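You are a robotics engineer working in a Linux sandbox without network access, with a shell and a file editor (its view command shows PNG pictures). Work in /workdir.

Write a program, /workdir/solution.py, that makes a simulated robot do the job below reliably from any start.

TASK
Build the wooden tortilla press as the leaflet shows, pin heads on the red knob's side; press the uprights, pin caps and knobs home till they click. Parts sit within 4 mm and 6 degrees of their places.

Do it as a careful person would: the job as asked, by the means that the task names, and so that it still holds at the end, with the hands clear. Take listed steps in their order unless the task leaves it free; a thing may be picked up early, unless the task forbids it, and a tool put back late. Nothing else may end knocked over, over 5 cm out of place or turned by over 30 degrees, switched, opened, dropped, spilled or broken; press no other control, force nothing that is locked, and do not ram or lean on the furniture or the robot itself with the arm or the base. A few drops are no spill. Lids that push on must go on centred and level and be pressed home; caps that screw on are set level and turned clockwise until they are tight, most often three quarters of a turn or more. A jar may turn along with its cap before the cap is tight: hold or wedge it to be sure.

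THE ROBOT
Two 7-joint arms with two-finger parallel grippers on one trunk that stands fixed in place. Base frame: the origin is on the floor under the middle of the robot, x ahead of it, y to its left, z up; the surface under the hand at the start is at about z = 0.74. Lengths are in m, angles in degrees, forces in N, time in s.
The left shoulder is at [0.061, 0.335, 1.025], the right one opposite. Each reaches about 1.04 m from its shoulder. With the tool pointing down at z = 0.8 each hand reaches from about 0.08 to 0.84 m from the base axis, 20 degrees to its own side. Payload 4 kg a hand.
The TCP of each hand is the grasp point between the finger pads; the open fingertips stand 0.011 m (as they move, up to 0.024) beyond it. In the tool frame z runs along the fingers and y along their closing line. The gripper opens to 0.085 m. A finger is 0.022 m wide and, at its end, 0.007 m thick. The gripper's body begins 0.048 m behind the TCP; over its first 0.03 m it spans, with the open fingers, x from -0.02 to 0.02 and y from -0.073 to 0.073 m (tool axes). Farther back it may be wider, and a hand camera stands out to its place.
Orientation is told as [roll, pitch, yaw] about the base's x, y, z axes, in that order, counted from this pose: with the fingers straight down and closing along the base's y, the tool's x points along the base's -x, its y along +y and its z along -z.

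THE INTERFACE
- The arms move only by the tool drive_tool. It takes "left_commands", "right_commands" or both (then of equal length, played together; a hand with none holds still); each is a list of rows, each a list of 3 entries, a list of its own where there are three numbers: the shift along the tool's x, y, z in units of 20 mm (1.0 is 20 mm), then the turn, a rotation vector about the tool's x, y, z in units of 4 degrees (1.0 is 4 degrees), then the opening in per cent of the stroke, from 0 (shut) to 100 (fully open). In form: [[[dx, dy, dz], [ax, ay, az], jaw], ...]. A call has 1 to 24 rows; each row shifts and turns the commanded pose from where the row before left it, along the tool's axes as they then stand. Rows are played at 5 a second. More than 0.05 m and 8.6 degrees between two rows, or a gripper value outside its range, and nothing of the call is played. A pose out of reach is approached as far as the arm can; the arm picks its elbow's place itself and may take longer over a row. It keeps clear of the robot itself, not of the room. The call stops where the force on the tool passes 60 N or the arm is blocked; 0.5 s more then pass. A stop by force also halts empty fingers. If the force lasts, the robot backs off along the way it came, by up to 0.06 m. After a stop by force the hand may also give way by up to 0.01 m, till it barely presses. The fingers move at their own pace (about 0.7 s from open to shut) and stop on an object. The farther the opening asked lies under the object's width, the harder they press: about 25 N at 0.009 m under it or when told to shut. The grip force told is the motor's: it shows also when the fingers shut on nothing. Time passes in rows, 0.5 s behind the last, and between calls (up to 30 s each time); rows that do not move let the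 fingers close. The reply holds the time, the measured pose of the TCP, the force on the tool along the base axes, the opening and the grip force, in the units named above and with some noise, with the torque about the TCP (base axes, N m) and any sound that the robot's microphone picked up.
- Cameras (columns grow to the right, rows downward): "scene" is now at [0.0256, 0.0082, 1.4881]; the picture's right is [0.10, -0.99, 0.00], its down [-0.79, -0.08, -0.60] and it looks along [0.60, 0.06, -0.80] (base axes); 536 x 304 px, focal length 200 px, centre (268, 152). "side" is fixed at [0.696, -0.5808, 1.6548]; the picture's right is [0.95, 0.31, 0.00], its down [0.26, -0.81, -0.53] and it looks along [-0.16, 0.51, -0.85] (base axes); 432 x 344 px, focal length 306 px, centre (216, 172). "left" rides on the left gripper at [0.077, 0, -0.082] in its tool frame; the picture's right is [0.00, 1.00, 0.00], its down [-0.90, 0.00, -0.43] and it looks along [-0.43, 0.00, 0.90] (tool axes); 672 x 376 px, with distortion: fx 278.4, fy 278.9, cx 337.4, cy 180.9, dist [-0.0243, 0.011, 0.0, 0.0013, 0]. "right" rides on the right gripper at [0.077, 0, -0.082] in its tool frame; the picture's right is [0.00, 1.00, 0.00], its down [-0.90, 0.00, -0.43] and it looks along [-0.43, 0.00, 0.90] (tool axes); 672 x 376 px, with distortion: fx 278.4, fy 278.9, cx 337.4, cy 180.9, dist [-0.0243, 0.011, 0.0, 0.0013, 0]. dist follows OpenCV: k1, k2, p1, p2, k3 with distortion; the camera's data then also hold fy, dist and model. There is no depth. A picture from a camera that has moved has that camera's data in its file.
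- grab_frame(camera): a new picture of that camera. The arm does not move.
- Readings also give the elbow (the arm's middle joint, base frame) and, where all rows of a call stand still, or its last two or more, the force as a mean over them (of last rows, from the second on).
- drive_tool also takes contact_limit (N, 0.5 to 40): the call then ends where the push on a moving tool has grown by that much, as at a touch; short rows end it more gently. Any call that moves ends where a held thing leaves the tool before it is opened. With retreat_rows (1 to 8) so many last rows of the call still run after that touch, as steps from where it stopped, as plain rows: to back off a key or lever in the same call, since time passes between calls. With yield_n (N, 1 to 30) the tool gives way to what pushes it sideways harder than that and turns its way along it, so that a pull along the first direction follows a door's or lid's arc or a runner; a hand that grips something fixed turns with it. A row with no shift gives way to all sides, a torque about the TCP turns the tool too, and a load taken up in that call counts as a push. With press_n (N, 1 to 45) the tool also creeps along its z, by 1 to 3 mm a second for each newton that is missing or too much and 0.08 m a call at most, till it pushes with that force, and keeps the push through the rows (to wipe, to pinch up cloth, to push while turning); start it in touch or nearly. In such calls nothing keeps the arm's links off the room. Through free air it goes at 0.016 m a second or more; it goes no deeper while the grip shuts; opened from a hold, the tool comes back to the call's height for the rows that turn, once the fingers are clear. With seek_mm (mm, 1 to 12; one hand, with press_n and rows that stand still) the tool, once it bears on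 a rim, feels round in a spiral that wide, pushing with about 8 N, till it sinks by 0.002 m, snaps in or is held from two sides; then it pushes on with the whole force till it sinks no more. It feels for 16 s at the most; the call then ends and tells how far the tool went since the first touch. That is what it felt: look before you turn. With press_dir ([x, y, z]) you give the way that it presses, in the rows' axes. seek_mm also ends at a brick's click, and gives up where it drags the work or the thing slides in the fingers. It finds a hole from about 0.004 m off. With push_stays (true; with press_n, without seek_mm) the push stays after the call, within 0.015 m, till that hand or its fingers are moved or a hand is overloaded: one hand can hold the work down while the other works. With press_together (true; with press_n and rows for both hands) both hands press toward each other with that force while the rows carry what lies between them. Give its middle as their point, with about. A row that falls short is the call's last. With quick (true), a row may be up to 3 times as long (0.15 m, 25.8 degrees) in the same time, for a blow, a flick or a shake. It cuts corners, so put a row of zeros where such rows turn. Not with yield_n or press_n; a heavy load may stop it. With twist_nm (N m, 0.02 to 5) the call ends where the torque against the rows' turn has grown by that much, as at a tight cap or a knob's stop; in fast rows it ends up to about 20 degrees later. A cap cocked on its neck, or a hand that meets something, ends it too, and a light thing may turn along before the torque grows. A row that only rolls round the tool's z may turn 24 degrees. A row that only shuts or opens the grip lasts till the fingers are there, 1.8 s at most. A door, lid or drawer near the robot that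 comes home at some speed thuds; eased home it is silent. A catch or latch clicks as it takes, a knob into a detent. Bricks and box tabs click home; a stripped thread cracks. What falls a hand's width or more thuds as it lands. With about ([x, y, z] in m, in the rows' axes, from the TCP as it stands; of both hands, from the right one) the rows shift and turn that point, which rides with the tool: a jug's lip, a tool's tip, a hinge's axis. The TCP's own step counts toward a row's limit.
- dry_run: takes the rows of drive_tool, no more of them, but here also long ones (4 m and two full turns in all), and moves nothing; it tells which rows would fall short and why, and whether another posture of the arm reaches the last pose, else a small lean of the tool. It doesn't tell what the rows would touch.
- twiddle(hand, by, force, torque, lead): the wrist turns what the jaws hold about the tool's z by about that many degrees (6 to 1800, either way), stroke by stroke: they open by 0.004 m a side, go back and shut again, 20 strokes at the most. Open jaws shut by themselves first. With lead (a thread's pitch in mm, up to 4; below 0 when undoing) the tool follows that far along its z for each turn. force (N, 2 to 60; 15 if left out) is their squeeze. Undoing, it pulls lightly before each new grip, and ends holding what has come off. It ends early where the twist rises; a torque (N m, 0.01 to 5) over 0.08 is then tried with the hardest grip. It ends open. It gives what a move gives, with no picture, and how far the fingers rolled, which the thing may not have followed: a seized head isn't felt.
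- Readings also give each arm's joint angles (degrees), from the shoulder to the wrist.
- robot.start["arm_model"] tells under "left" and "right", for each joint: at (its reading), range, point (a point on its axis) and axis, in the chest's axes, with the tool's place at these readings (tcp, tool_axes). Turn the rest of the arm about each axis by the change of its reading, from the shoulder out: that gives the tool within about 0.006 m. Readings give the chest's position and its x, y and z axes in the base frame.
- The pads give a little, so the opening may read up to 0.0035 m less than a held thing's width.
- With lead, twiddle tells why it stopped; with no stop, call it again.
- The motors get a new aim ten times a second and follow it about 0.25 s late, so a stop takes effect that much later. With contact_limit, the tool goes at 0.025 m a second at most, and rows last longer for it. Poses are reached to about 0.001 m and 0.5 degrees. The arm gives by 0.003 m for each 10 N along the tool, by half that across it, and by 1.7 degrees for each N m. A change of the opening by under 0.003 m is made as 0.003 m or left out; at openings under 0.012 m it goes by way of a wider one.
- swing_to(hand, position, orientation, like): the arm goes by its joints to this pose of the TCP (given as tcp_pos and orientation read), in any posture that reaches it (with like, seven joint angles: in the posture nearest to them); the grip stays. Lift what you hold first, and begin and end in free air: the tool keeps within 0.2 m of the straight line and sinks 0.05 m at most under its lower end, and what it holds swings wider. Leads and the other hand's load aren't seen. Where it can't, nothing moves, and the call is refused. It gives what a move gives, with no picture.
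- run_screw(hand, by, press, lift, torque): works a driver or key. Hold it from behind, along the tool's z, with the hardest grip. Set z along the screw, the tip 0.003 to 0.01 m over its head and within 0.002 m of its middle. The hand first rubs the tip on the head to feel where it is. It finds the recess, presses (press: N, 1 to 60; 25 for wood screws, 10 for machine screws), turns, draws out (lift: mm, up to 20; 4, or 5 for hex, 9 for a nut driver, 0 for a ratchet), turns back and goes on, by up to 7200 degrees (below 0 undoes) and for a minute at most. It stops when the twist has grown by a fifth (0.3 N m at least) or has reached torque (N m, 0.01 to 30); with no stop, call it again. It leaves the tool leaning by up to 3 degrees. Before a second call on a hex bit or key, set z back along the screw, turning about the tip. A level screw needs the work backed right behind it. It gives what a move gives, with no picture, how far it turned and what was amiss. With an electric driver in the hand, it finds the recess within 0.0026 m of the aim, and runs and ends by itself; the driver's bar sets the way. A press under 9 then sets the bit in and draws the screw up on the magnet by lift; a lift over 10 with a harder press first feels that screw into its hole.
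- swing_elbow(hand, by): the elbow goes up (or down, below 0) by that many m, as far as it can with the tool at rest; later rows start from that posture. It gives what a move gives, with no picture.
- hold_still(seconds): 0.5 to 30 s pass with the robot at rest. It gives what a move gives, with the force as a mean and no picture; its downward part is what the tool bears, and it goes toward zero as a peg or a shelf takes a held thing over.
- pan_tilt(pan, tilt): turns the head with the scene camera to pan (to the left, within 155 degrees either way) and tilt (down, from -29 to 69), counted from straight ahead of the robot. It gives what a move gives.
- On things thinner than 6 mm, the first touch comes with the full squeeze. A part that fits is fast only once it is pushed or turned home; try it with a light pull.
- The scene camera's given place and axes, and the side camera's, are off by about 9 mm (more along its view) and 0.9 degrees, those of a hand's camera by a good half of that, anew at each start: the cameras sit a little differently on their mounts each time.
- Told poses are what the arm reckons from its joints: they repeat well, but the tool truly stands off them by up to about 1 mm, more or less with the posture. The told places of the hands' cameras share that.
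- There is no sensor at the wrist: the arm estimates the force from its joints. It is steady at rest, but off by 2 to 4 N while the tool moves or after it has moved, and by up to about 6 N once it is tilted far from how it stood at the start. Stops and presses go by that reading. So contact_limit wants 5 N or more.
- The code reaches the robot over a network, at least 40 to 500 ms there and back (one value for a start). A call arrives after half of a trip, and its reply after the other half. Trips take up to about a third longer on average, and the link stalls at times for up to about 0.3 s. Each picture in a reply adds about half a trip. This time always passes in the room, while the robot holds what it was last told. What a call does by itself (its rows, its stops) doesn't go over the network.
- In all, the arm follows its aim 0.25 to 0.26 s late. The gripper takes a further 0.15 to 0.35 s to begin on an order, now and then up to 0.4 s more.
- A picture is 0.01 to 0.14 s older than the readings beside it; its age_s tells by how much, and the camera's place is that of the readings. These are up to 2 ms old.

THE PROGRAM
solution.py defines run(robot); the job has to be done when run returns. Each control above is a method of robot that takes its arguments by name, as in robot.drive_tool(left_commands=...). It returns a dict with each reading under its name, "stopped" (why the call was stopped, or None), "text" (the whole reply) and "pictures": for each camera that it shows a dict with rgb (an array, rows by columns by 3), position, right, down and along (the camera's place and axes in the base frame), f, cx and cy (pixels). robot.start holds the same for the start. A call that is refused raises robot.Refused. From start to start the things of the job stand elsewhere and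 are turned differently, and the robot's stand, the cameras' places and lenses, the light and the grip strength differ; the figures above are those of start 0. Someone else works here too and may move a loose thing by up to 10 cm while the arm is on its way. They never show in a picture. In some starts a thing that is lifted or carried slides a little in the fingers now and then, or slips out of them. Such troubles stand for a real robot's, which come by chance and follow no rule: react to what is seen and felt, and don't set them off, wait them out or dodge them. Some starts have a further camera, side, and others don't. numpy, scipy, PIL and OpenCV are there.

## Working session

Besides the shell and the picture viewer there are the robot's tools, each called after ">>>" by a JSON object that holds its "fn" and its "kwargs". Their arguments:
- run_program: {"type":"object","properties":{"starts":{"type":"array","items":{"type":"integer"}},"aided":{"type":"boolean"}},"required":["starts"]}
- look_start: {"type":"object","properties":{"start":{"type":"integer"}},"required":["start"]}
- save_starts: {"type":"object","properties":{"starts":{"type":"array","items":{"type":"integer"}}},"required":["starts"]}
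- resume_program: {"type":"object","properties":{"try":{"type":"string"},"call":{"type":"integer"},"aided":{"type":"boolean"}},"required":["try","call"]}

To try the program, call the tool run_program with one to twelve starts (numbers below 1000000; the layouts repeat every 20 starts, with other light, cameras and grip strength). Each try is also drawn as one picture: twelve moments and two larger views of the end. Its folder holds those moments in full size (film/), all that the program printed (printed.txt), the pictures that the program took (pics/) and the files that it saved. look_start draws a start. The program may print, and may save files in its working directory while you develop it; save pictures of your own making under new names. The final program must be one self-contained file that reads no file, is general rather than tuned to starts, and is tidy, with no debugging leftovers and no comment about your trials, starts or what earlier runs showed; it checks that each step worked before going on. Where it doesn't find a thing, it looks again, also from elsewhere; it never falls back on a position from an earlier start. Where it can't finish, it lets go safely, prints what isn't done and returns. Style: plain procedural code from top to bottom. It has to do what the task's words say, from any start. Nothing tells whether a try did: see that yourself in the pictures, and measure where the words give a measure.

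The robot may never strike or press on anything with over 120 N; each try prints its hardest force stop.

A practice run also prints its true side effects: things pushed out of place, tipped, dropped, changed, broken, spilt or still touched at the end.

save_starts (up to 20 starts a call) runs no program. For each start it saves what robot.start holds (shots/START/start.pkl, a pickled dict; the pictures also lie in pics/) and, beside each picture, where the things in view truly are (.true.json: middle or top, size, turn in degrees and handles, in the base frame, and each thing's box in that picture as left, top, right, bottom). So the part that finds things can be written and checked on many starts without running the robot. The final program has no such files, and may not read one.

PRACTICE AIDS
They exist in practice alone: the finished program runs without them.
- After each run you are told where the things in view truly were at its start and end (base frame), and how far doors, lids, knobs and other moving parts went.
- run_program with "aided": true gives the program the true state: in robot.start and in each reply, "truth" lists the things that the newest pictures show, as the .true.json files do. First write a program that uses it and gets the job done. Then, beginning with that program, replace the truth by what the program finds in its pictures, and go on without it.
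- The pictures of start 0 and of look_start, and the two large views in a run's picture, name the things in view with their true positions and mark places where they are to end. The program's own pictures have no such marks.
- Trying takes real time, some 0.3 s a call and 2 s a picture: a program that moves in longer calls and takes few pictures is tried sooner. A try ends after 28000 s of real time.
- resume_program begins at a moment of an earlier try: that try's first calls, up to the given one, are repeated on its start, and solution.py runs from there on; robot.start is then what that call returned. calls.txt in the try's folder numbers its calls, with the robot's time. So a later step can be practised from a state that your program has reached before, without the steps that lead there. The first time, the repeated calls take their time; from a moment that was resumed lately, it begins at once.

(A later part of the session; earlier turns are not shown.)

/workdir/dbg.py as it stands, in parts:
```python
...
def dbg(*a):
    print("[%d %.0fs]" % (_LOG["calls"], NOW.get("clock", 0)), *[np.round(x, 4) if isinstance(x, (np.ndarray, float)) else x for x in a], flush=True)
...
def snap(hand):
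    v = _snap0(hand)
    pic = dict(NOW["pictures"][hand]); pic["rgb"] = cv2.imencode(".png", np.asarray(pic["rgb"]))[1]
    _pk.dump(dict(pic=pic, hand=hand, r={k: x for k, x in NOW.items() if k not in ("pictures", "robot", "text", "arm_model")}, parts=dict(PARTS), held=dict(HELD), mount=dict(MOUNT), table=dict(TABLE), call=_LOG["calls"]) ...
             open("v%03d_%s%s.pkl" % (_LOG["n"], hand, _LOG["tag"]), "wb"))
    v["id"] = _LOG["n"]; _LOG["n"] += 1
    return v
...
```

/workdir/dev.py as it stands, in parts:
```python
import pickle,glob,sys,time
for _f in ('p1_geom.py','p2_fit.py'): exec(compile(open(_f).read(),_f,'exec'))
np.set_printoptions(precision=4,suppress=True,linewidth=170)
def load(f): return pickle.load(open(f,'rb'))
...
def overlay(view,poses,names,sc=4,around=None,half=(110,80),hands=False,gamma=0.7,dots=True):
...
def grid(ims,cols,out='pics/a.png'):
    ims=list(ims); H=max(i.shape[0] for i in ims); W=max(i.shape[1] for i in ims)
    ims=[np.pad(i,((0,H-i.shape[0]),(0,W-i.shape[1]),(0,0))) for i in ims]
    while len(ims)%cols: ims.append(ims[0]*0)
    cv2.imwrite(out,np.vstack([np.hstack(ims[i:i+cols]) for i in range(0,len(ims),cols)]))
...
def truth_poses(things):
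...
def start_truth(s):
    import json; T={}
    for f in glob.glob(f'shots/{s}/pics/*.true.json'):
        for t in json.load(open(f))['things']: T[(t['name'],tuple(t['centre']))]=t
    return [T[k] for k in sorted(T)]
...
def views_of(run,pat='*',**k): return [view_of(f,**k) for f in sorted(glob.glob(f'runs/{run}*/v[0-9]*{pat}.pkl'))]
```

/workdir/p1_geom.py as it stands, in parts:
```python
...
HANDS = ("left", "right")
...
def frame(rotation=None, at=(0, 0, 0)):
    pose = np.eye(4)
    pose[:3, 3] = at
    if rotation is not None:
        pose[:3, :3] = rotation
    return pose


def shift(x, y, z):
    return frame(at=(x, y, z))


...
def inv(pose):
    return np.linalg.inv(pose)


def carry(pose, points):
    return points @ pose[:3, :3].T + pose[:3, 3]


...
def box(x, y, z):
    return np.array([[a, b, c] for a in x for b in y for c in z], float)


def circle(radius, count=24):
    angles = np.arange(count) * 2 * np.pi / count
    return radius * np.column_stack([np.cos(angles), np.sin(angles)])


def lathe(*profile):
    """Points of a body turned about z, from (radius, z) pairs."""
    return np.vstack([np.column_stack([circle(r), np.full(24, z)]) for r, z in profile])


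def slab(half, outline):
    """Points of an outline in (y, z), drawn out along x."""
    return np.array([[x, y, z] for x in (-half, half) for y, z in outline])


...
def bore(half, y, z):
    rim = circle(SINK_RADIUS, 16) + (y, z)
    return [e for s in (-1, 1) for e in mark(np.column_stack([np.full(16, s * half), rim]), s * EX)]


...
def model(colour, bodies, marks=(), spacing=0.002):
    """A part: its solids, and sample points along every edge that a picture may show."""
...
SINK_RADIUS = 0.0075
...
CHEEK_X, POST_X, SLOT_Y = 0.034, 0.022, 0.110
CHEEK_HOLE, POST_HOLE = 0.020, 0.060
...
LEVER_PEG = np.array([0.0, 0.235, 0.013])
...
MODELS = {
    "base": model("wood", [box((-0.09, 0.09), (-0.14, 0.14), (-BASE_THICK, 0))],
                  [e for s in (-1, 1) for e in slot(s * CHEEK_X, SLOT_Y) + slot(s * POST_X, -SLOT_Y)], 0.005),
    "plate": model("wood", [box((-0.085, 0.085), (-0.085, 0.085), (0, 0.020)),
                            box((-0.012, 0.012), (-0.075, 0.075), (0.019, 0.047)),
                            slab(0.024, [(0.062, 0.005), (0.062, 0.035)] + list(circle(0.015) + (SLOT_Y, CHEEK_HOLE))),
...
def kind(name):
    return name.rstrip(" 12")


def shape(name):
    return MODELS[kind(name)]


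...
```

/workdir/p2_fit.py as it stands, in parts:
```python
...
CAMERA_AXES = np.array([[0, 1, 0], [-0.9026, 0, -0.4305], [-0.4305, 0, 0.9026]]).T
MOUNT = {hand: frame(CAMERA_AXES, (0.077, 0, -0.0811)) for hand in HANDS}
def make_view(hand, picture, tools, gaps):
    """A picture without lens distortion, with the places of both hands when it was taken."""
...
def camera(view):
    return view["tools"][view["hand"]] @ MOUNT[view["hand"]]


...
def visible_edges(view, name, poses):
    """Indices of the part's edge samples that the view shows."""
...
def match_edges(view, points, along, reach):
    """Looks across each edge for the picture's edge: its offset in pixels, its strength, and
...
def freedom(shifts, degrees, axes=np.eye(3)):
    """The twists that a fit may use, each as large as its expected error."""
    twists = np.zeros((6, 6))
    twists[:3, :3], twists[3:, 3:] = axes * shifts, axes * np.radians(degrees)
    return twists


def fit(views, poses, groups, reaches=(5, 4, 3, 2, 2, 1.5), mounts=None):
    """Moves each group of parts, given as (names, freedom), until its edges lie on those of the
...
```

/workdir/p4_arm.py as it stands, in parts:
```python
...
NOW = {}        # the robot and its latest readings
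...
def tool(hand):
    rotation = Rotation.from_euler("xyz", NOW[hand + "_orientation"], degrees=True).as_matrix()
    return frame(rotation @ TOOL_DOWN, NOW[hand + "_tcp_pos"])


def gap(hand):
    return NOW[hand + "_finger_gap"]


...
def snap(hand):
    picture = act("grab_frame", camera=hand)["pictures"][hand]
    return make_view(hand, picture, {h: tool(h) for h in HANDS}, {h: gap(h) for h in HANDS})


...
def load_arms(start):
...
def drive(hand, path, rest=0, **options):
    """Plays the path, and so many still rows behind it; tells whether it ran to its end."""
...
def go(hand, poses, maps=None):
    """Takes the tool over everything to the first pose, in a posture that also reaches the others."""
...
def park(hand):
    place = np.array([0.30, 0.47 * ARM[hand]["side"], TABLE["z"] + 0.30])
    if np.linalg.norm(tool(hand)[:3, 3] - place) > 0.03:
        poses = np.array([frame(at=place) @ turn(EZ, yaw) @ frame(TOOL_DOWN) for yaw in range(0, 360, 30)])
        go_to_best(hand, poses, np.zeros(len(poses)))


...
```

```bash
cd /workdir && cat p4_arm.py && cat main.py && cat t1.py
```

```text
# ---------------------------------------------------------------- what is known

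NOW = {}        # the robot and its latest readings
ARM = {}        # each arm's joints
PARTS = {}      # the pose of every part that is not in a hand
HELD = {}       # hand: (part, its pose in the tool frame)
TABLE = {"z": 0.74}


def act(control, **arguments):
    NOW.update(getattr(NOW["robot"], control)(**arguments))
    return NOW


def tool(hand):
    rotation = Rotation.from_euler("xyz", NOW[hand + "_orientation"], degrees=True).as_matrix()
    return frame(rotation @ TOOL_DOWN, NOW[hand + "_tcp_pos"])


def gap(hand):
    return NOW[hand + "_finger_gap"]


def joints(hand):
    return np.radians(NOW[hand + "_joint angles"])


def world():
    return {**PARTS, **{name: tool(hand) @ grip for hand, (name, grip) in HELD.items()}}


def snap(hand):
    picture = act("grab_frame", camera=hand)["pictures"][hand]
    return make_view(hand, picture, {h: tool(h) for h in HANDS}, {h: gap(h) for h in HANDS})


# ---------------------------------------------------------------- the arms' joints

UPPER_ARM, FOREARM, WRIST = 0.4208, 0.3143, 0.3095
SWIVELS = np.radians(np.arange(-40, 81, 10))


def load_arms(start):
    chest = frame(np.array(start["chest axes"]).T, start["chest position"])
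    for hand in HANDS:
        told = start["arm_model"][hand]
        point, axis = carry(chest, np.array(told["point"])), unit(np.array(told["axis"]) @ chest[:3, :3].T)
        ARM[hand] = {"at": np.radians(told["at"]), "range": np.radians(told["range"]), "point": point, "axis": axis,
                     "tool": chest @ frame(np.array(told["tool_axes"]).T, told["tcp"]),
                     "shoulder": np.append(point[0, :2], point[1, 2]), "sense": np.sign(axis[0, 2]),
                     "side": 1 if hand == "left" else -1}


def forward(hand, angles):
    """For rows of joint angles: the tool's rotation and place, each joint's axis and place."""
    arm, axes, points = ARM[hand], [], []
    rotation, offset = np.tile(np.eye(3), (len(angles), 1, 1)), 0
    for j in range(7):
        axes.append(rotation @ arm["axis"][j])
        points.append(rotation @ arm["point"][j] + offset)
        rotation = rotation @ Rotation.from_rotvec(np.outer(angles[:, j] - arm["at"][j], arm["axis"][j])).as_matrix()
        offset = points[-1] - rotation @ arm["point"][j]
    return rotation @ arm["tool"][:3, :3], rotation @ arm["tool"][:3, 3] + offset, np.stack(axes, 1), np.stack(points, 1)


def follow(hand, angles, paths):
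    """The joint angles along each path, with the least joint motion, as the robot moves them."""
    track = []
    for goal in paths.transpose(1, 0, 2, 3):
        for _ in range(3):
            rotation, place, axes, points = forward(hand, angles)
            error = np.hstack([goal[:, :3, 3] - place, rotvec(goal[:, :3, :3] @ rotation.transpose(0, 2, 1))])
            jacobian = np.concatenate([np.cross(axes, place[:, None] - points), axes], axis=2)
            step = jacobian @ np.linalg.solve(jacobian.transpose(0, 2, 1) @ jacobian + 2e-5 * np.eye(6), error[..., None])
            angles = angles + np.clip(step[..., 0], -0.4, 0.4)
        track.append(np.where(np.abs(error).max(1, keepdims=True) < 0.003, angles, 9.0))
    return np.stack(track, 1)


def strain(hand, angles):
    """A cost for joints near their ends; infinite where they pass them."""
    low, high = ARM[hand]["range"].T
    margin = np.degrees(np.minimum(angles - low, high - angles)) - (0, 15, 0, 8, 0, 0, 0)
    cost = (np.maximum(0, 1 - margin / (20, 20, 20, 20, 20, 12, 20)) ** 2).sum(-1)
    return np.where(margin.min(-1) > 2, cost, np.inf)


def postures(hand, poses):
    """Joint angles that reach each pose, for every swivel of the elbow and both ways of the wrist, and their costs."""
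    def angle(a, b, about):
        return np.arctan2((np.cross(a, b) * about).sum(-1), (a * b).sum(-1))

    arm = ARM[hand]
    along, across = poses[:, None, :3, 2], poses[:, None, :3, 1]
    line = poses[:, None, :3, 3] - WRIST * along - arm["shoulder"]
    span = np.linalg.norm(line, axis=-1, keepdims=True)
    ahead = (span ** 2 + UPPER_ARM ** 2 - FOREARM ** 2) / (2 * span)
    outward = unit(np.cross(EZ, line))
    bulge = np.cos(SWIVELS)[:, None] * np.cross(unit(line), outward) + np.sin(SWIVELS)[:, None] * outward * arm["side"]
    upper = unit(ahead * unit(line) + np.sqrt(np.maximum(UPPER_ARM ** 2 - ahead ** 2, 1e-8)) * bulge)
    fore = unit(line - UPPER_ARM * upper)
    shoulder, elbow, wrist = unit(np.cross(EZ, upper)), unit(np.cross(upper, fore)), unit(np.cross(fore, along))
    angles = np.stack([angle(EY, shoulder, EZ) * arm["sense"], angle(EZ, upper, shoulder),
                       -angle(shoulder, elbow, upper) * arm["sense"], angle(upper, fore, elbow),
                       -angle(elbow, wrist, fore) * arm["sense"], angle(fore, along, wrist),
                       -angle(wrist, -across, along) * arm["sense"]], axis=-1)
    flipped = angles * (1, 1, 1, 1, 1, -1, 1) - np.pi * np.sign(angles) * (0, 0, 0, 0, 1, 0, 1)
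    angles = np.concatenate([angles, flipped], axis=1)
    awkward = 0.25 * (np.tile(SWIVELS, 2) - 0.3) ** 2 + 0.3 * (angles[..., 5] < 0) + np.exp(-(angles[..., 5] / 0.3) ** 2)
    return angles, np.where(span[..., 0] < UPPER_ARM + FOREARM, strain(hand, angles) + awkward, np.inf)


# ---------------------------------------------------------------- free space

CELL, MAP_CORNER, MAP_CELLS = 0.0015, np.array([0.0, -0.9]), (800, 1200)
MARGINS = (0.0015, 0.0045, 0.009, 0.018)
CLOUDS = {}


def heights(poses):
    """The height of the table and of the given parts, over a grid."""
    top = np.full(MAP_CELLS, TABLE["z"], np.float32)
    for pose, body in placed_solids(poses, poses):
        cells = (carry(pose, body["corners"])[:, :2] - MAP_CORNER) / CELL
        (i0, j0), (i1, j1) = np.clip([cells.min(0), cells.max(0) + 2], 0, MAP_CELLS).astype(int)
        x, y = np.arange(i0, i1)[:, None] * CELL + MAP_CORNER[0], np.arange(j0, j1) * CELL + MAP_CORNER[1]
        low, high = np.full((i1 - i0, j1 - j0), -9.0), np.full((i1 - i0, j1 - j0), 9.0)
        for plane in body["planes"] @ inv(pose):
            level = -(plane[0] * x + plane[1] * y + plane[3]) / (plane[2] if abs(plane[2]) > 1e-6 else 1e-6)
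            low, high = (np.maximum(low, level), high) if plane[2] < -1e-6 else (low, np.minimum(high, level))
        top[i0:i1, j0:j1] = np.maximum(top[i0:i1, j0:j1], np.where(high >= low, high, 0))
    return top


def ground(without=(), extra=None):
    """Height maps of what stands about, widened by each of the margins."""
    top = heights({**{name: pose for name, pose in PARTS.items() if name not in without}, **(extra or {})})
    if "board" in PARTS:
        i, j = ((PARTS["board"][:2, 3] + (-0.08, 0.22) - MAP_CORNER) / CELL).astype(int)
        top[i:, j:] = np.maximum(top[i:, j:], TABLE["z"] + 0.22)    # other people's things, beside the parts board
    maps = []
    for before, margin in zip((0,) + MARGINS, MARGINS):
        width = 2 * round((margin - before) / CELL) + 1
        top = cv2.dilate(top, cv2.getStructuringElement(cv2.MORPH_ELLIPSE, (width, width)))
        maps.append(top)
    return maps


def hand_cloud(opening):
    """Points on the fingers, and on the rest of the hand, in the tool frame."""
    key = round(opening, 3)
    if key not in CLOUDS:
        fingers = [solid(points) for points in finger_bodies(key)]
        CLOUDS[key] = skin(fingers[:4], 0.003), np.vstack([skin(fingers[4:], 0.008), HAND_SKIN])
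    return CLOUDS[key]


def part_cloud(name):
    if kind(name) not in CLOUDS:
        CLOUDS[kind(name)] = skin(shape(name)["solids"], 0.008 if kind(name) == "plate" else 0.004)
    return CLOUDS[kind(name)]


HAND_SKIN = skin([solid(points) for points in HAND_BODIES], 0.012)


def headroom(top, poses, cloud):
    """For each pose, how far the cloud's lowest point is over the height map."""
    result = np.zeros(len(poses))
    for k in range(0, len(poses), 200):
        some = poses[k:k + 200].astype(np.float32)
        x, y, z = (some[:, :3, :3] @ cloud.T.astype(np.float32) + some[:, :3, 3:]).transpose(1, 0, 2)
        i = np.clip((x - MAP_CORNER[0]) / CELL + 0.5, 0, MAP_CELLS[0] - 1).astype(np.int32)
        j = np.clip((y - MAP_CORNER[1]) / CELL + 0.5, 0, MAP_CELLS[1] - 1).astype(np.int32)
        result[k:k + 200] = (z - top[i, j]).min(1)
    return result


def crowding(maps, poses, opening):
    """A cost for a hand that comes near to things; infinite where it would touch them."""
    fingers, body = hand_cloud(opening)
    cost, alive = np.full(len(poses), np.inf), np.arange(len(poses))
    for level, price in enumerate((1.2, 0.4, 0.0)):
        alive = alive[headroom(maps[level + 1], poses[alive], body) > 0.003 + 0.003 * level]
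        alive = alive[headroom(maps[level], poses[alive], fingers) > 0.0007]
        cost[alive] = price
    return cost


def limb(tool_poses, elbows):
    """Balls that cover a hand and its forearm: their middles for each pose, and their radii."""
    balls = np.array([[0, 0, 0, 0.03], [0, 0.035, -0.06, 0.042], [0, -0.035, -0.06, 0.042], [0.08, 0, -0.1, 0.027],
                      [0.05, 0, -0.156, 0.055]] + [[0, 0, -z, 0.052] for z in np.linspace(0.11, WRIST, 5)])
    hand = balls[:, :3] @ tool_poses[:, :3, :3].transpose(0, 2, 1) + tool_poses[:, None, :3, 3]
    forearm = hand[:, -1:] + np.linspace(0.2, 1, 5)[:, None] * (elbows[:, None] - hand[:, -1:])
    return np.hstack([hand, forearm]), np.append(balls[:, 3], np.full(5, 0.055))


def arms_apart(one, other):
    (a, a_radius), (b, b_radius) = one, other
    return (np.linalg.norm(a[:, :, None] - b[:, None], axis=-1) - a_radius[:, None] - b_radius).min((1, 2))


def resting_limb(hand):
    return limb(tool(hand)[None], np.array([NOW[hand + "_elbow"]]))


# ---------------------------------------------------------------- moving

def line(a, b, step=0.04, degrees=8.0):
    """Poses from a (left out) to b."""
    distance, angle = apart(a, b)
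    shares = np.linspace(0, 1, int(max(distance / step, angle / degrees)) + 2)[1:]
    about = rotvec(a[:3, :3].T @ b[:3, :3])
    return [frame(a[:3, :3] @ Rotation.from_rotvec(about * s).as_matrix(), a[:3, 3] + (b[:3, 3] - a[:3, 3]) * s) for s in shares]


def chain(poses, step=0.04):
    return [poses[0]] + [pose for a, b in zip(poses, poses[1:]) for pose in line(a, b, step)]


def rows_along(start, path, jaw):
    return [[list(a[:3, :3].T @ (b[:3, 3] - a[:3, 3]) / 0.02), list(np.degrees(rotvec(a[:3, :3].T @ b[:3, :3])) / 4), jaw]
            for a, b in zip([start] + list(path), path)]


def jaw(hand):
    return NOW.get(hand + " jaw", 100.0)


def drive(hand, path, rest=0, **options):
    """Plays the path, and so many still rows behind it; tells whether it ran to its end."""
    rows = rows_along(tool(hand), list(path), jaw(hand)) + [[[0, 0, 0], [0, 0, 0], jaw(hand)]] * rest
    for k in range(0, len(rows), 24):
        if act("drive_tool", **{hand + "_commands": rows[k:k + 24]}, **options)["stopped"]:
            return False
    return True


def slide(hand, goal, step=0.03, **options):
    return drive(hand, line(tool(hand), goal, step), **options)


def settle(hand, goal):
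    """Takes up the last millimetre that friction and load leave."""
    for _ in range(3):
        distance, angle = apart(tool(hand), goal)
        if distance < 0.0004 and angle < 0.3:
            break
        slide(hand, goal, rest=2)


def set_jaws(hand, opening):
    NOW[hand + " jaw"] = float(np.clip(opening / STROKE * 100, 0, 100))
    drive(hand, [], rest=3)


def within_reach(hand, pose, span):
    """The pose, drawn in towards the shoulder as far as the arm's length asks."""
    out = pose[:3, 3] - WRIST * pose[:3, 2] - ARM[hand]["shoulder"]
    flat = np.linalg.norm(out[:2])
    return moved(pose, out * (1, 1, 0) * min(0, np.sqrt(max(span ** 2 - out[2] ** 2, 0.1)) / flat - 1))


def flight(hand, a, b, long_way, maps, cloud):
    """A path from a to b that rises clear of everything, rolling the tool the short or the long way round."""
    lean = np.cross(a[:3, 2], b[:3, 2])
    lean = unit(lean) * np.arctan2(np.linalg.norm(lean), a[:3, 2] @ b[:3, 2])
    roll = rotvec(a[:3, :3].T @ Rotation.from_rotvec(-lean).as_matrix() @ b[:3, :3])[2]
    roll -= long_way * np.copysign(2 * np.pi, roll)
    count = int(max(apart(a, b)[0] / 0.035, np.degrees(np.hypot(roll, np.linalg.norm(lean))) / 7.5)) + 2
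    level = [frame(Rotation.from_rotvec(lean * s).as_matrix() @ a[:3, :3] @ turn(EZ, np.degrees(roll) * s)[:3, :3],
                   a[:3, 3] + (b[:3, 3] - a[:3, 3]) * s) for s in np.linspace(0, 1, count)]
    span = max([0.705] + [np.linalg.norm(p[:3, 3] - WRIST * p[:3, 2] - ARM[hand]["shoulder"]) for p in (a, b)])
    for lift in np.arange(0, 0.33, 0.02):
        floor = min(a[2, 3], b[2, 3]) + lift
        raised = [within_reach(hand, moved(p, EZ * max(0, floor - p[2, 3])), span) for p in level]
        if headroom(maps[-1], np.array(raised), cloud).min() > 0.022:
            path = [a] + raised[:1] * 2 * bool(lift) + raised[1:] + raised[-1:] * bool(lift) + [b]
            return chain(path, 0.045)[1:]
    return None


def path_cost(hand, angles, path, work):
    """What it costs the arm to play the path, and the work behind it, from these joint angles."""
    poses = np.array(list(path) + list(work))
    track = follow(hand, angles[None], poses[None])[0]
    costs = strain(hand, track)
    if not np.isfinite(costs).all():
        return np.inf
    elbows = forward(hand, track)[3][:, 3]
    room = arms_apart(limb(poses, elbows), resting_limb(OTHER[hand]))
    if room.min() < min(0.012, room[0] - 0.002) or elbows[:, 2].min() < TABLE["z"] + 0.24:
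        return np.inf
    singular = np.exp(-(track[len(path):, 5] / 0.25) ** 2).max()
    return costs[len(path):].max() + 0.3 * costs.max() + singular + 0.006 * len(path)


def passes_dry_run(hand, path):
    kept = [path[k] for k in np.unique(np.linspace(0, len(path) - 1, 24).round().astype(int))]
    try:
        reply = NOW["robot"].dry_run(**{hand + "_commands": rows_along(tool(hand), kept, jaw(hand))})
    except NOW["robot"].Refused:
        return False
    return hand + " hand would fall short" not in reply


def station(hand, pose):
    """The pose's orientation, high up before the arm's own shoulder, where it can swing freely."""
    return frame(pose[:3, :3], np.array([0.42, 0.30 * ARM[hand]["side"], TABLE["z"] + 0.35]) + 0.17 * pose[:3, 2] * (1, 1, 0))


def swing(hand, work, maps, cloud, to_beat):
    """Changes the arm's posture at its station for one that suits the work, if that costs less than to_beat."""
    there = station(hand, work[0])
    away = flight(hand, tool(hand), station(hand, tool(hand)), False, maps, cloud)
    back = flight(hand, work[0], there, False, maps, cloud)
    if away is None or back is None:
        return False
    angles, costs = postures(hand, work[-1][None])
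    seeds = angles[0][[k for k in np.argsort(costs[0])[:8] if np.isfinite(costs[0, k])]]
    if len(seeds) == 0:
        return False
    starts = follow(hand, seeds, np.array([work[::-1] + back] * len(seeds)))[:, -1]
    prices = [path_cost(hand, start, back[::-1], work) for start in starts]
    if not min(prices) + 0.7 < to_beat:
        return False
    drive(hand, away)
    try:
        act("swing_to", hand=hand, position=list(there[:3, 3]), like=list(np.degrees(starts[np.argmin(prices)])),
            orientation=list(Rotation.from_matrix(there[:3, :3] @ TOOL_DOWN).as_euler("xyz", degrees=True)))
    except NOW["robot"].Refused:
        pass
    return True


def go(hand, poses, maps=None):
    """Takes the tool over everything to the first pose, in a posture that also reaches the others."""
    maps = maps or ground()
    cloud = np.vstack(hand_cloud(gap(hand)) + ((carry(HELD[hand][1], part_cloud(HELD[hand][0])),) if hand in HELD else ()))
    work = chain(list(poses), 0.02)
    for may_swing in (True, False):
        paths = [flight(hand, tool(hand), work[0], long_way, maps, cloud) for long_way in (False, True)]
        options = sorted(((path_cost(hand, joints(hand), path, work), path) for path in paths if path), key=lambda o: o[0])
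        best = options[0][0] if options else np.inf
        if may_swing and best > 0.9 and swing(hand, work, maps, cloud, best):
            continue
        for cost, path in options:
            if np.isfinite(cost) and passes_dry_run(hand, path + work):
                drive(hand, path, rest=1)
                distance, angle = apart(tool(hand), work[0])
                return distance < 0.008 and angle < 3
        if not (may_swing and np.isfinite(best) and swing(hand, work, maps, cloud, np.inf)):
            break
    return False


def park(hand):
    place = np.array([0.30, 0.47 * ARM[hand]["side"], TABLE["z"] + 0.30])
    if np.linalg.norm(tool(hand)[:3, 3] - place) > 0.03:
        poses = np.array([frame(at=place) @ turn(EZ, yaw) @ frame(TOOL_DOWN) for yaw in range(0, 360, 30)])
        go_to_best(hand, poses, np.zeros(len(poses)))


def go_to_best(hand, poses, costs):
    """Goes to one of the poses: a cheap one that suits the arm and isn't far from how it stands."""
    maps = ground()
    angles, prices = postures(hand, poses)
    costs = costs + (prices + 0.12 * np.abs(angles - joints(hand)).sum(-1)).min(1)
    order = np.array([k for k in np.argsort(costs)[:300] if np.isfinite(costs[k])], int)
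    order = order[headroom(maps[-1], poses[order], np.vstack(hand_cloud(gap(hand)))) > 0.015]
    order = order[arms_apart(limb(poses[order], poses[order, :3, 3] - WRIST * poses[order, :3, 2]), resting_limb(OTHER[hand])) > 0.03]
    return any(go(hand, [poses[k]], maps) for k in order[:4])


def view_poses(hand, target, distance, direction=-EZ):
    """Tool poses from which the camera sees the target, clear of the fingers, and how far each is off the direction."""
    rays = unit(np.array([direction + tilt * (np.cos(a) * EX + np.sin(a) * EY) for tilt in (0.2, 0.45, 0.8)
                          for a in np.radians(np.arange(0, 360, 45))] + [direction]))
    poses, costs = [], []
    for row in (-0.3, -0.1, 0.1):
        sight = MOUNT[hand][:3, :3] @ unit(np.array([0, row, 1]))
        for ray in rays:
            aligned = frame(Rotation.align_vectors([ray], [sight])[0].as_matrix())
            for roll in range(0, 360, 30):
                poses.append(frame(at=target - distance * ray) @ turn(ray, roll) @ aligned @ frame(at=-MOUNT[hand][:3, 3]))
                costs.append(6 * (1 - ray @ unit(direction)) + abs(row + 0.1))
    return np.array(poses), np.array(costs)


def look(hand, target, distance, direction=-EZ):
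    """A picture of the target from about that distance and direction, or None if the arm can't get there."""
    if not go_to_best(hand, *view_poses(hand, target, distance, direction)):
        return None
    drive(hand, [], rest=1)
    return snap(hand)

def run(robot):
    NOW.update(robot.start,robot=robot); load_arms(robot.start)
    PARTS.update(truth_poses(robot.start['truth']))
    mid=lambda n: carry(PARTS[n],shape(n)['middle'])
    def L(h,t,d,dr=(0,0,-1),tag=''):
        _LOG['tag']='_'+tag; t0=_time.time()
        v=look(h,np.array(t),d,unit(np.array(dr,float))); dbg(tag,v is not None,NOW[h+'_joint angles'],NOW[h+'_orientation'],_time.time()-t0)
    for h in ('left','right'):
        park(OTHER[h]); s=ARM[h]['side']
        for dr in ((0,0,-1),(0.7,0,-1),(0,-0.8*s,-1),(-0.3,0.2*s,-1),(0.4,0.6*s,-1)): L(h,mid('base'),0.25,dr,'base')
        if h=='left':
            Pp=PARTS['plate']; Pl=PARTS['lever']
            L(h,mid('plate'),0.22,(0,0,-1),'plate')
            L(h,carry(Pp,np.array([0,0.1,0.02])),0.15,(0,-1,-0.6),'lug')
            L(h,carry(Pp,np.array([0,0.1,0.02])),0.15,(0,1,-0.6),'lug')
            L(h,carry(Pp,PLATE_PEG),0.14,(1,0,-0.6),'ppeg')
            L(h,carry(Pp,PLATE_PEG),0.14,(0,1,-0.7),'ppeg')
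            L(h,carry(Pl,LEVER_PEG),0.14,(0,-1,-0.6),'lpeg')
            L(h,carry(Pl,np.zeros(3)),0.14,(0,-1,-0.6),'lhole')
        else:
            for n in ('cheek 1','cheek 2','post 1','post 2'):
                L(h,mid(n),0.14,(0,0,-1),n[0]+n[-1]); L(h,mid(n),0.14,(0.3,1,-0.7),n[0]+n[-1])
            for n in ('red knob','green knob','cap 1'): L(h,mid(n),0.14,(1,0,-0.4),n[:3])
            L(h,mid('short pin'),0.17,(0.3,1,-0.3),'pin'); L(h,mid('long pin'),0.17,(1,0,-0.4),'pin')
    h='right'; park(h); g=tool(h)
    for d in ((0.02,0,0),(0,0.001,0),(0,0,0.001),(0,-0.002,0),(-0.03,0.01,0.01)):
        g=moved(g,d); slide(h,g,rest=2); e=[apart(tool(h),g)]
        for i in range(3): slide(h,g,rest=2); e.append(apart(tool(h),g))
        dbg(np.array(e)*(1000,1))
exec(open('dev.py').read())
V=views_of('006',use_axes=True); P,M=load('cal7.pkl'); MOUNT.update(M)
T=truth_poses(start_truth(7))
for n in ('lever','plate'): P[n]=T[n]
P,q=fit(V,P,[([n],freedom((.002,.002,0),(0,0,1))) for n in P if n not in('base','block','board','leaflet')],(3,2,2,1.5)); print({k:round(v[0],2) for k,v in q.items()})
g=lambda t:[v for v in V if t in v['file']]
Pp=P['plate'];Pl=P['lever']; print(Pp[:3,3],Pl[:3,3])
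L=[(g('lug')[0],carry(Pp,np.array([0,.1,.02]))),(g('_plate')[0],carry(Pp,np.array([0,.08,.02]))),(g('ppeg')[0],carry(Pp,np.array([.035,-.06,.03]))),(g('ppeg')[1],carry(Pp,np.array([.035,-.06,.03]))),(g('lpeg')[0],carry(Pl,LEVER_PEG)),(g('lhole')[0],Pl[:3,3])]
grid([overlay(v,P,P,3.5,c,(78,62)) for v,c in L],3)
mid=lambda n: carry(P[n],shape(n)['middle'])
L=[(g('_c1')[0],mid('cheek 1')),(g('_c1')[1],mid('cheek 1')),(g('_p1')[1],mid('post 1')+(0,0,.02)),(g('_red')[0],mid('red knob')),(g('_gre')[0],mid('green knob')),(g('_cap')[0],mid('cap 1')),(g('_pin')[0],mid('short pin')+(0,0,.02)),(g('_p2')[0],mid('post 2')+(0,-.02,0))]
grid([overlay(v,P,P,3.5,c,(60,62)) for v,c in L],4,'pics/b.png')
```

```bash
cd /workdir && head -20 tab.txt && ls runs runs/006* | head -60 && python3 -c "
import json,glob
f=glob.glob('shots/7/pics/*scene.true.json')[0]
d=json.load(open(f))
print(d.keys())
for t in d['things']: print(t)
"
```

```text
START 0 ['scene', 'right', 'left', 'side'] [0.4455, 0.1143, 1.0926] [0.4812, -0.2531, 1.0517] [-0.0001, -0.0001, 1.0247] [5.7, 52.8]
   hinge cheek            [0.674, -0.152, 0.749] [0.018, 0.036, 0.056] 28.0 90 [0.74, 0.758] 
   hinge cheek            [0.722, -0.244, 0.749] [0.018, 0.036, 0.056] -75.0 90 [0.74, 0.758] 
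   large green knob       [0.497, -0.408, 0.786] [0.042, 0.042, 0.036] -78.0 0 [0.768, 0.803] 
   lever post             [0.641, -0.413, 0.798] [0.018, 0.036, 0.096] -78.0 0 [0.75, 0.846] 
   lever post             [0.701, -0.397, 0.749] [0.018, 0.036, 0.096] 95.0 90 [0.74, 0.758] 
   long pin               [0.556, -0.373, 0.802] [0.022, 0.022, 0.113] -78.0 180 [0.746, 0.859] 
   parts board            [0.582, 0.278, 0.743] [0.27, 0.3, 0.006] -87.0 0 [0.74, 0.746] 
   pin cap                [0.532, -0.263, 0.776] [0.022, 0.022, 0.016] -78.0 0 [0.768, 0.784] 
   pin cap                [0.544, -0.318, 0.776] [0.022, 0.022, 0.016] -78.0 0 [0.768, 0.784] 
   press lever            [0.529, 0.141, 0.765] [0.024, 0.262, 0.038] -92.0 0 [0.746, 0.784] 
   press plate            [0.537, 0.31, 0.769] [0.17, 0.21, 0.047] -119.0 0 [0.746, 0.793] [[0.523, 0.317, 0.782]]
   short pin              [0.568, -0.429, 0.79] [0.022, 0.022, 0.089] -78.0 180 [0.746, 0.835] 
   small red knob         [0.475, -0.306, 0.782] [0.028, 0.028, 0.028] -78.0 0 [0.768, 0.795] 
   socket block           [0.555, -0.345, 0.754] [0.23, 0.21, 0.028] -78.0 0 [0.74, 0.768] 
   tortilla press base    [0.629, -0.008, 0.756] [0.18, 0.28, 0.032] -83.0 0 [0.74, 0.772] 
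START 1 ['scene', 'right', 'left', 'side'] [0.4785, 0.257, 0.9976] [0.5023, -0.2075, 1.0159] [-0.0001, 0.0001, 1.0248] [4.9, 50.4]
   hinge cheek            [0.718, -0.056, 0.749] [0.018, 0.036, 0.056] -165.0 90 [0.74, 0.758] 
   hinge cheek            [0.791, -0.179, 0.749] [0.018, 0.036, 0.056] 109.0 90 [0.74, 0.758] 
   large green knob       [0.555, -0.26, 0.786] [0.042, 0.042, 0.036] -90.0 0 [0.768, 0.803] 
runs:
002_start1
003_start3
004_start4
005_start4
006_start7

runs/006_start7:
calls.txt
film
film.png
pics
printed.txt
solution.py
v000_left_base.pkl
v001_left_base.pkl
v002_left_base.pkl
v003_left_base.pkl
v004_left_base.pkl
v005_left_plate.pkl
v006_left_lug.pkl
v007_left_ppeg.pkl
v008_left_ppeg.pkl
v009_left_lpeg.pkl
v010_left_lhole.pkl
v011_right_base.pkl
v012_right_base.pkl
v013_right_base.pkl
v014_right_base.pkl
v015_right_base.pkl
v016_right_c1.pkl
v017_right_c1.pkl
v018_right_c2.pkl
v019_right_c2.pkl
v020_right_p1.pkl
v021_right_p1.pkl
v022_right_p2.pkl
v023_right_p2.pkl
v024_right_red.pkl
v025_right_gre.pkl
v026_right_cap.pkl
v027_right_pin.pkl
v028_right_pin.pkl
dict_keys(['time_s', 'things'])
{'name': 'tortilla press base', 'centre': [0.482, 0.013, 0.756], 'size': [0.18, 0.28, 0.032], 'yaw': -94.0, 'tilt': 0, 'foot_top_z': [0.74, 0.772], 'box': [232, 114, 292, 191]}
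{'name': 'long pin', 'centre': [0.47, -0.288, 0.802], 'size': [0.022, 0.022, 0.113], 'yaw': -90.0, 'tilt': 180, 'foot_top_z': [0.746, 0.859], 'box': [352, 132, 365, 152]}
{'name': 'short pin', 'centre': [0.47, -0.345, 0.79], 'size': [0.022, 0.022, 0.089], 'yaw': -90.0, 'tilt': 180, 'foot_top_z': [0.746, 0.835], 'box': [368, 137, 381, 152]}
{'name': 'press plate', 'centre': [0.45, 0.342, 0.769], 'size': [0.17, 0.21, 0.047], 'yaw': -90.0, 'tilt': 0, 'foot_top_z': [0.746, 0.793], 'handles': [[0.435, 0.342, 0.782]], 'box': [130, 129, 195, 187]}
{'name': 'press lever', 'centre': [0.449, 0.202, 0.765], 'size': [0.024, 0.262, 0.038], 'yaw': -90.0, 'tilt': 0, 'foot_top_z': [0.746, 0.784], 'box': [198, 124, 216, 194]}
{'name': 'hinge cheek', 'centre': [0.613, -0.133, 0.749], 'size': [0.018, 0.036, 0.056], 'yaw': -172.0, 'tilt': 90, 'foot_top_z': [0.74, 0.758], 'box': [298, 114, 309, 128]}
{'name': 'hinge cheek', 'centre': [0.629, -0.207, 0.749], 'size': [0.018, 0.036, 0.056], 'yaw': -154.0, 'tilt': 90, 'foot_top_z': [0.74, 0.758], 'box': [316, 111, 329, 125]}
{'name': 'lever post', 'centre': [0.545, -0.288, 0.798], 'size': [0.018, 0.036, 0.096], 'yaw': -90.0, 'tilt': 0, 'foot_top_z': [0.75, 0.846], 'box': [346, 117, 359, 137]}
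{'name': 'lever post', 'centre': [0.6, -0.347, 0.749], 'size': [0.018, 0.036, 0.096], 'yaw': -83.0, 'tilt': 90, 'foot_top_z': [0.74, 0.758], 'box': [347, 119, 375, 128]}
{'name': 'pin cap', 'centre': [0.47, -0.232, 0.776], 'size': [0.022, 0.022, 0.016], 'yaw': -90.0, 'tilt': 0, 'foot_top_z': [0.768, 0.784], 'box': [333, 146, 341, 153]}
{'name': 'pin cap', 'centre': [0.47, -0.175, 0.776], 'size': [0.022, 0.022, 0.016], 'yaw': -90.0, 'tilt': 0, 'foot_top_z': [0.768, 0.784], 'box': [317, 146, 324, 153]}
{'name': 'small red knob', 'centre': [0.405, -0.205, 0.782], 'size': [0.028, 0.028, 0.028], 'yaw': -90.0, 'tilt': 0, 'foot_top_z': [0.768, 0.795], 'box': [328, 160, 337, 170]}
{'name': 'large green knob', 'centre': [0.405, -0.31, 0.786], 'size': [0.042, 0.042, 0.036], 'yaw': -90.0, 'tilt': 0, 'foot_top_z': [0.768, 0.803], 'box': [359, 158, 373, 171]}
{'name': 'socket block', 'centre': [0.475, -0.26, 0.754], 'size': [0.23, 0.21, 0.028], 'yaw': -90.0, 'tilt': 0, 'foot_top_z': [0.74, 0.768], 'box': [307, 125, 386, 181]}
{'name': 'parts board', 'centre': [0.45, 0.307, 0.743], 'size': [0.27, 0.3, 0.006], 'yaw': -90.0, 'tilt': 0, 'foot_top_z': [0.74, 0.746], 'box': [124, 124, 222, 201]}
{'name': 'leaflet', 'centre': [0.823, 0.014, 0.873], 'size': [0.42, 0.193, 0.265], 'yaw': -89.0, 'tilt': 0, 'foot_top_z': [0.74, 1.005], 'box': [209, 14, 325, 100]}
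```

View /workdir/start0/pics/000_side.png

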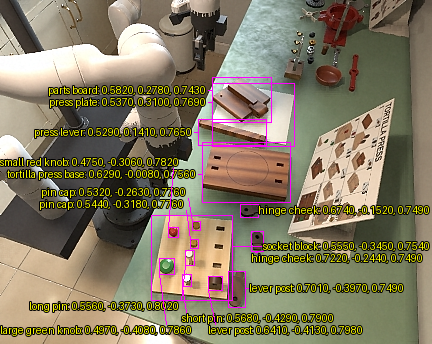

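```bash
cd /workdir && cat > dims.py <<'EOF'
exec(open('dev.py').read())
from scipy.optimize import minimize
def score(V,P,name,w=0.7):
    s=0;n=0
    for v in V:
        i=visible_edges(v,name,P)
        if len(i)==0: continue
        pts=carry(P[name],shape(name)['at'][i])
        d=np.linalg.norm(pts-camera(v)[:3,3],axis=1)
        o,st,_=match_edges(v,pts,shape(name)['along'][i]@P[name][:3,:3].T,2.5)
        wt=(0.15/d)**2
        s+=np.sum(wt*np.clip(st/0.08,0,1)*(np.exp(-(o/w)**2)+0.5*np.exp(-(o/(2.5*w))**2))/1.5); n+=wt.sum()
    return s/max(n,1)
def tune(V,P,name,build,par,free=None,steps=(0.002,0.001,0.0005,0.00025),fr=None):
    par=dict(par); P=dict(P)
    def ev(p):
        MODELS[kind(name)]=build(**p); return score(V,P,name)
    for st in steps:
        for it in range(3):
            best=ev(par)
            if fr is not None:
                P2,_=fit(V,P,[([name],fr)],(2,1.5)); P=P2; best=ev(par)
            ch=False
            for k in (free or par):
                for s in (1,-1):
                    while True:
                        q=dict(par); q[k]+=s*st
                        e=ev(q)
                        if e>best+1e-4: par=q; best=e; ch=True
                        else: break
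            if not ch: break
        print(name,round(best,3),{k:round(v*1000,2) for k,v in par.items()},flush=True)
    ev(par); return par,P
EOF
cat > t3.py <<'EOF'
exec(open('dims.py').read())
V=views_of('006',use_axes=True); P,M=load('cal7.pkl'); MOUNT.update(M)
T=truth_poses(start_truth(7))
for n in ('lever','plate'): P[n]=T[n]
del P['leaflet']
fr=freedom((.002,.002,0),(0,0,1))
P,q=fit(V,P,[([n],fr) for n in P if n not in('base','block','board','leaflet')],(3,2,2,1.5))
def near(n,d): return [v for v in V if np.linalg.norm(camera(v)[:3,3]-carry(P[n],shape(n)['middle']))<d]
def lever(end,pegy,pegr,sink,hw,hh):
    global SINK_RADIUS; SINK_RADIUS=sink
    return model("wood",[slab(hw,[(end,-hh),(end,hh)]+list(circle(hh))),lathe((pegr,-.001),(pegr,.012))+(0,pegy,.013)],bore(hw,0,0),0.004)
p,P=tune(near('lever',.33),P,'lever',lever,dict(end=.249,pegy=.227,pegr=.004,sink=.005,hw=.012,hh=.013),fr=fr)
def plate(h,t,r0,r1,rw,rt,lw,lr,lb,lt,px,py,sink):
    global SINK_RADIUS; SINK_RADIUS=sink
    return model("wood",[box((-h,h),(-h,h),(0,t)),box((-rw,rw),(r0,r1),(t-.001,rt)),slab(lw,[(lb,.005),(lb,lt)]+list(circle(lr)+(SLOT_Y,CHEEK_HOLE))),lathe((.004,-.001),(.004,.012))+(px,py,t)],bore(lw,SLOT_Y,CHEEK_HOLE),0.004)
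p,P=tune(near('plate',.33),P,'plate',plate,dict(h=.085,t=.02,r0=-.069,r1=.074,rw=.012,rt=.047,lw=.024,lr=.016,lb=.063,lt=.035,px=.055,py=-.055,sink=.005),fr=fr)
g=lambda t:[v for v in V if t in v['file']]
Pp=P['plate'];Pl=P['lever']; print(Pp[:3,3],Pl[:3,3])
L=[(g('lug')[0],carry(Pp,np.array([0,.1,.02]))),(g('_plate')[0],carry(Pp,np.array([0,.08,.02]))),(g('ppeg')[0],carry(Pp,np.array([.035,-.06,.03]))),(g('ppeg')[1],carry(Pp,np.array([.035,-.06,.03]))),(g('lpeg')[0],carry(Pl,LEVER_PEG)),(g('lhole')[0],Pl[:3,3])]
grid([overlay(v,P,P,3.5,c,(78,62)) for v,c in L],3)
EOF
time python3 t3.py
```

```text
lever 0.444 {'end': 249.0, 'pegy': 227.0, 'pegr': 4.0, 'sink': 5.0, 'hw': 12.0, 'hh': 13.0}
lever 0.465 {'end': 249.0, 'pegy': 227.0, 'pegr': 3.0, 'sink': 6.0, 'hw': 12.0, 'hh': 13.0}
lever 0.543 {'end': 249.5, 'pegy': 227.0, 'pegr': 3.5, 'sink': 5.5, 'hw': 11.5, 'hh': 13.0}
lever 0.534 {'end': 249.75, 'pegy': 227.25, 'pegr': 3.5, 'sink': 5.5, 'hw': 11.5, 'hh': 13.0}
plate 0.414 {'h': 85.0, 't': 20.0, 'r0': -69.0, 'r1': 74.0, 'rw': 12.0, 'rt': 47.0, 'lw': 24.0, 'lr': 16.0, 'lb': 59.0, 'lt': 35.0, 'px': 57.0, 'py': -57.0, 'sink': 5.0}
plate 0.498 {'h': 84.0, 't': 20.0, 'r0': -69.0, 'r1': 74.0, 'rw': 10.0, 'rt': 47.0, 'lw': 24.0, 'lr': 16.0, 'lb': 60.0, 'lt': 36.0, 'px': 58.0, 'py': -58.0, 'sink': 4.0}
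plate 0.514 {'h': 84.0, 't': 20.0, 'r0': -69.0, 'r1': 74.0, 'rw': 10.0, 'rt': 47.0, 'lw': 24.0, 'lr': 16.0, 'lb': 60.0, 'lt': 36.0, 'px': 57.5, 'py': -58.0, 'sink': 4.5}
plate 0.541 {'h': 83.75, 't': 19.75, 'r0': -69.25, 'r1': 74.25, 'rw': 10.25, 'rt': 47.0, 'lw': 24.0, 'lr': 16.25, 'lb': 60.0, 'lt': 36.0, 'px': 57.25, 'py': -57.75, 'sink': 4.25}
[0.4297 0.3415 0.7455] [0.3304 0.2018 0.759 ]
real	0m24.601s
user	0m26.848s
sys	0m0.660s
```

View /workdir/pics/a.png

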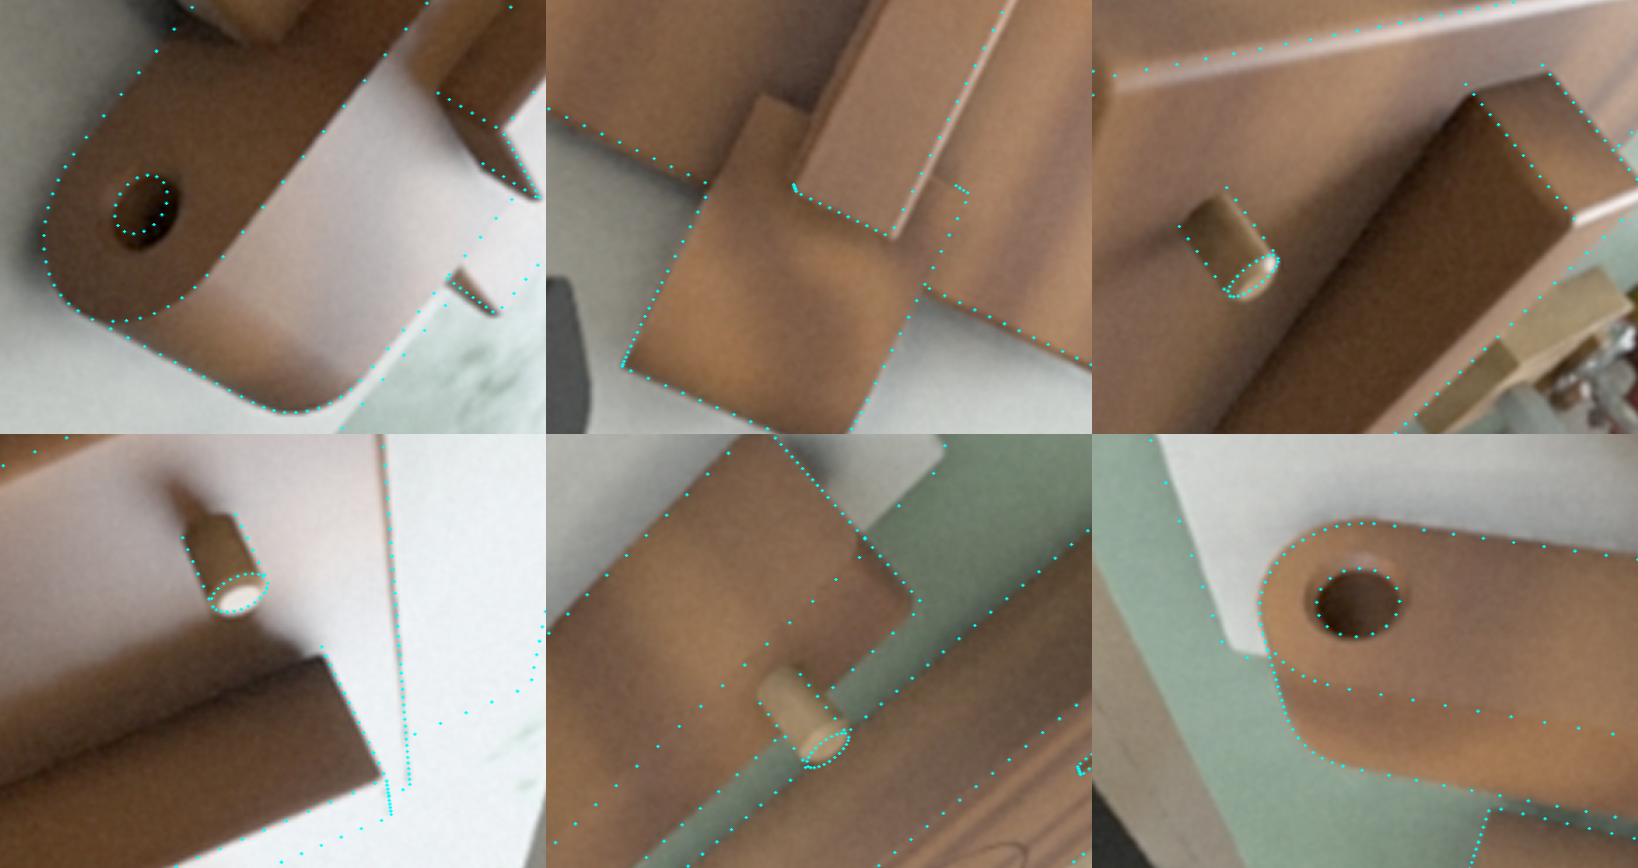

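```bash
cd /workdir && cat > build.sh <<'EOF'
#!/bin/bash
# dev build: parts + dbg + given main
cat p1_geom.py p2_fit.py $(ls p3_find.py 2>/dev/null) p4_arm.py $(ls p5_*.py 2>/dev/null) dbg.py ${1:-main.py} > solution.py && python3 -c "import ast;ast.parse(open('solution.py').read())" && wc -l solution.py
EOF
chmod +x build.sh
python3 - <<'EOF'
s=open('p2_fit.py').read()
open('p2_fit.py','w').write(s)
s=open('p4_arm.py').read()
s=s.replace('''    return make_view(hand, picture, {h: tool(h) for h in HANDS}, {h: gap(h) for h in HANDS})
''','''    tools = {h: tool(h) for h in HANDS}
    axes = np.array([picture["right"], picture["down"], picture["along"]]).T
    tools[hand][:3, :3] = Rotation.from_matrix(axes @ CAMERA_AXES.T).as_matrix()
    return make_view(hand, picture, tools, {h: gap(h) for h in HANDS})
''')
open('p4_arm.py','w').write(s)
s=open('dbg.py').read()
s=s.replace('''cv2.imencode(".png", np.asarray(pic["rgb"]))[1]''','''cv2.imencode(".png", np.asarray(pic["rgb"]))[1]''')
open('dbg.py','w').write(s)
EOF
cat > main.py <<'EOF'

def run(robot):
    NOW.update(robot.start,robot=robot); load_arms(robot.start)
    down=frame(np.array([[0,-1,0],[-1,0,0],[0,0,-1.]]).T)
    for h,x,y in (('right',.54,-.36),('left',.55,.40),('left',.64,.14),('left',.45,.22),('left',None,None),('right',.66,-.14),('right',.46,-.08)):
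        if x is None: park(h); continue
        ok=go(h,[shift(x,y,1.15)@down@inv(MOUNT[h])]); drive(h,[],rest=1); snap(h); dbg(h,ok,NOW[h+'_joint angles'])
EOF
./build.sh
python3 - <<'EOF'
exec(open('/workdir/dev.py').read())
for s in range(20):
    P=truth_poses(start_truth(s)); B=P['base']
    yaw=np.degrees(np.arctan2(B[1,0],B[0,0]))
    print(s,B[:2,3].round(2),round(yaw),'hinge',carry(B,np.array([0,.11,0]))[:2].round(2),'posts',carry(B,np.array([0,-.11,0]))[:2].round(2),'block',P['block'][:2,3].round(2),'leaf',carry(P['leaflet'],shape('leaflet')['middle'])[:2].round(2) if 'leaflet' in P else None)
EOF
```

```text
841 solution.py
0 [ 0.63 -0.01] -83 hinge [0.74 0.01] posts [ 0.52 -0.02] block [ 0.56 -0.34] leaf None
1 [0.68 0.1 ] 97 hinge [0.57 0.09] posts [0.78 0.12] block [ 0.62 -0.21] leaf None
2 [ 0.66 -0.07] -94 hinge [ 0.77 -0.08] posts [ 0.55 -0.06] block [ 0.62 -0.36] leaf None
3 [ 0.5  -0.06] 81 hinge [ 0.39 -0.04] posts [ 0.61 -0.08] block [ 0.47 -0.3 ] leaf [ 0.82 -0.05]
4 [0.6  0.02] -113 hinge [ 0.7  -0.02] posts [0.5  0.07] block [ 0.57 -0.26] leaf [0.92 0.03]
5 [ 0.52 -0.  ] -96 hinge [ 0.63 -0.02] posts [0.41 0.01] block [ 0.48 -0.26] leaf [0.83 0.06]Traceback (most recent call last):
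  File "<stdin>", line 5, in <module>
KeyError: 'block'
```

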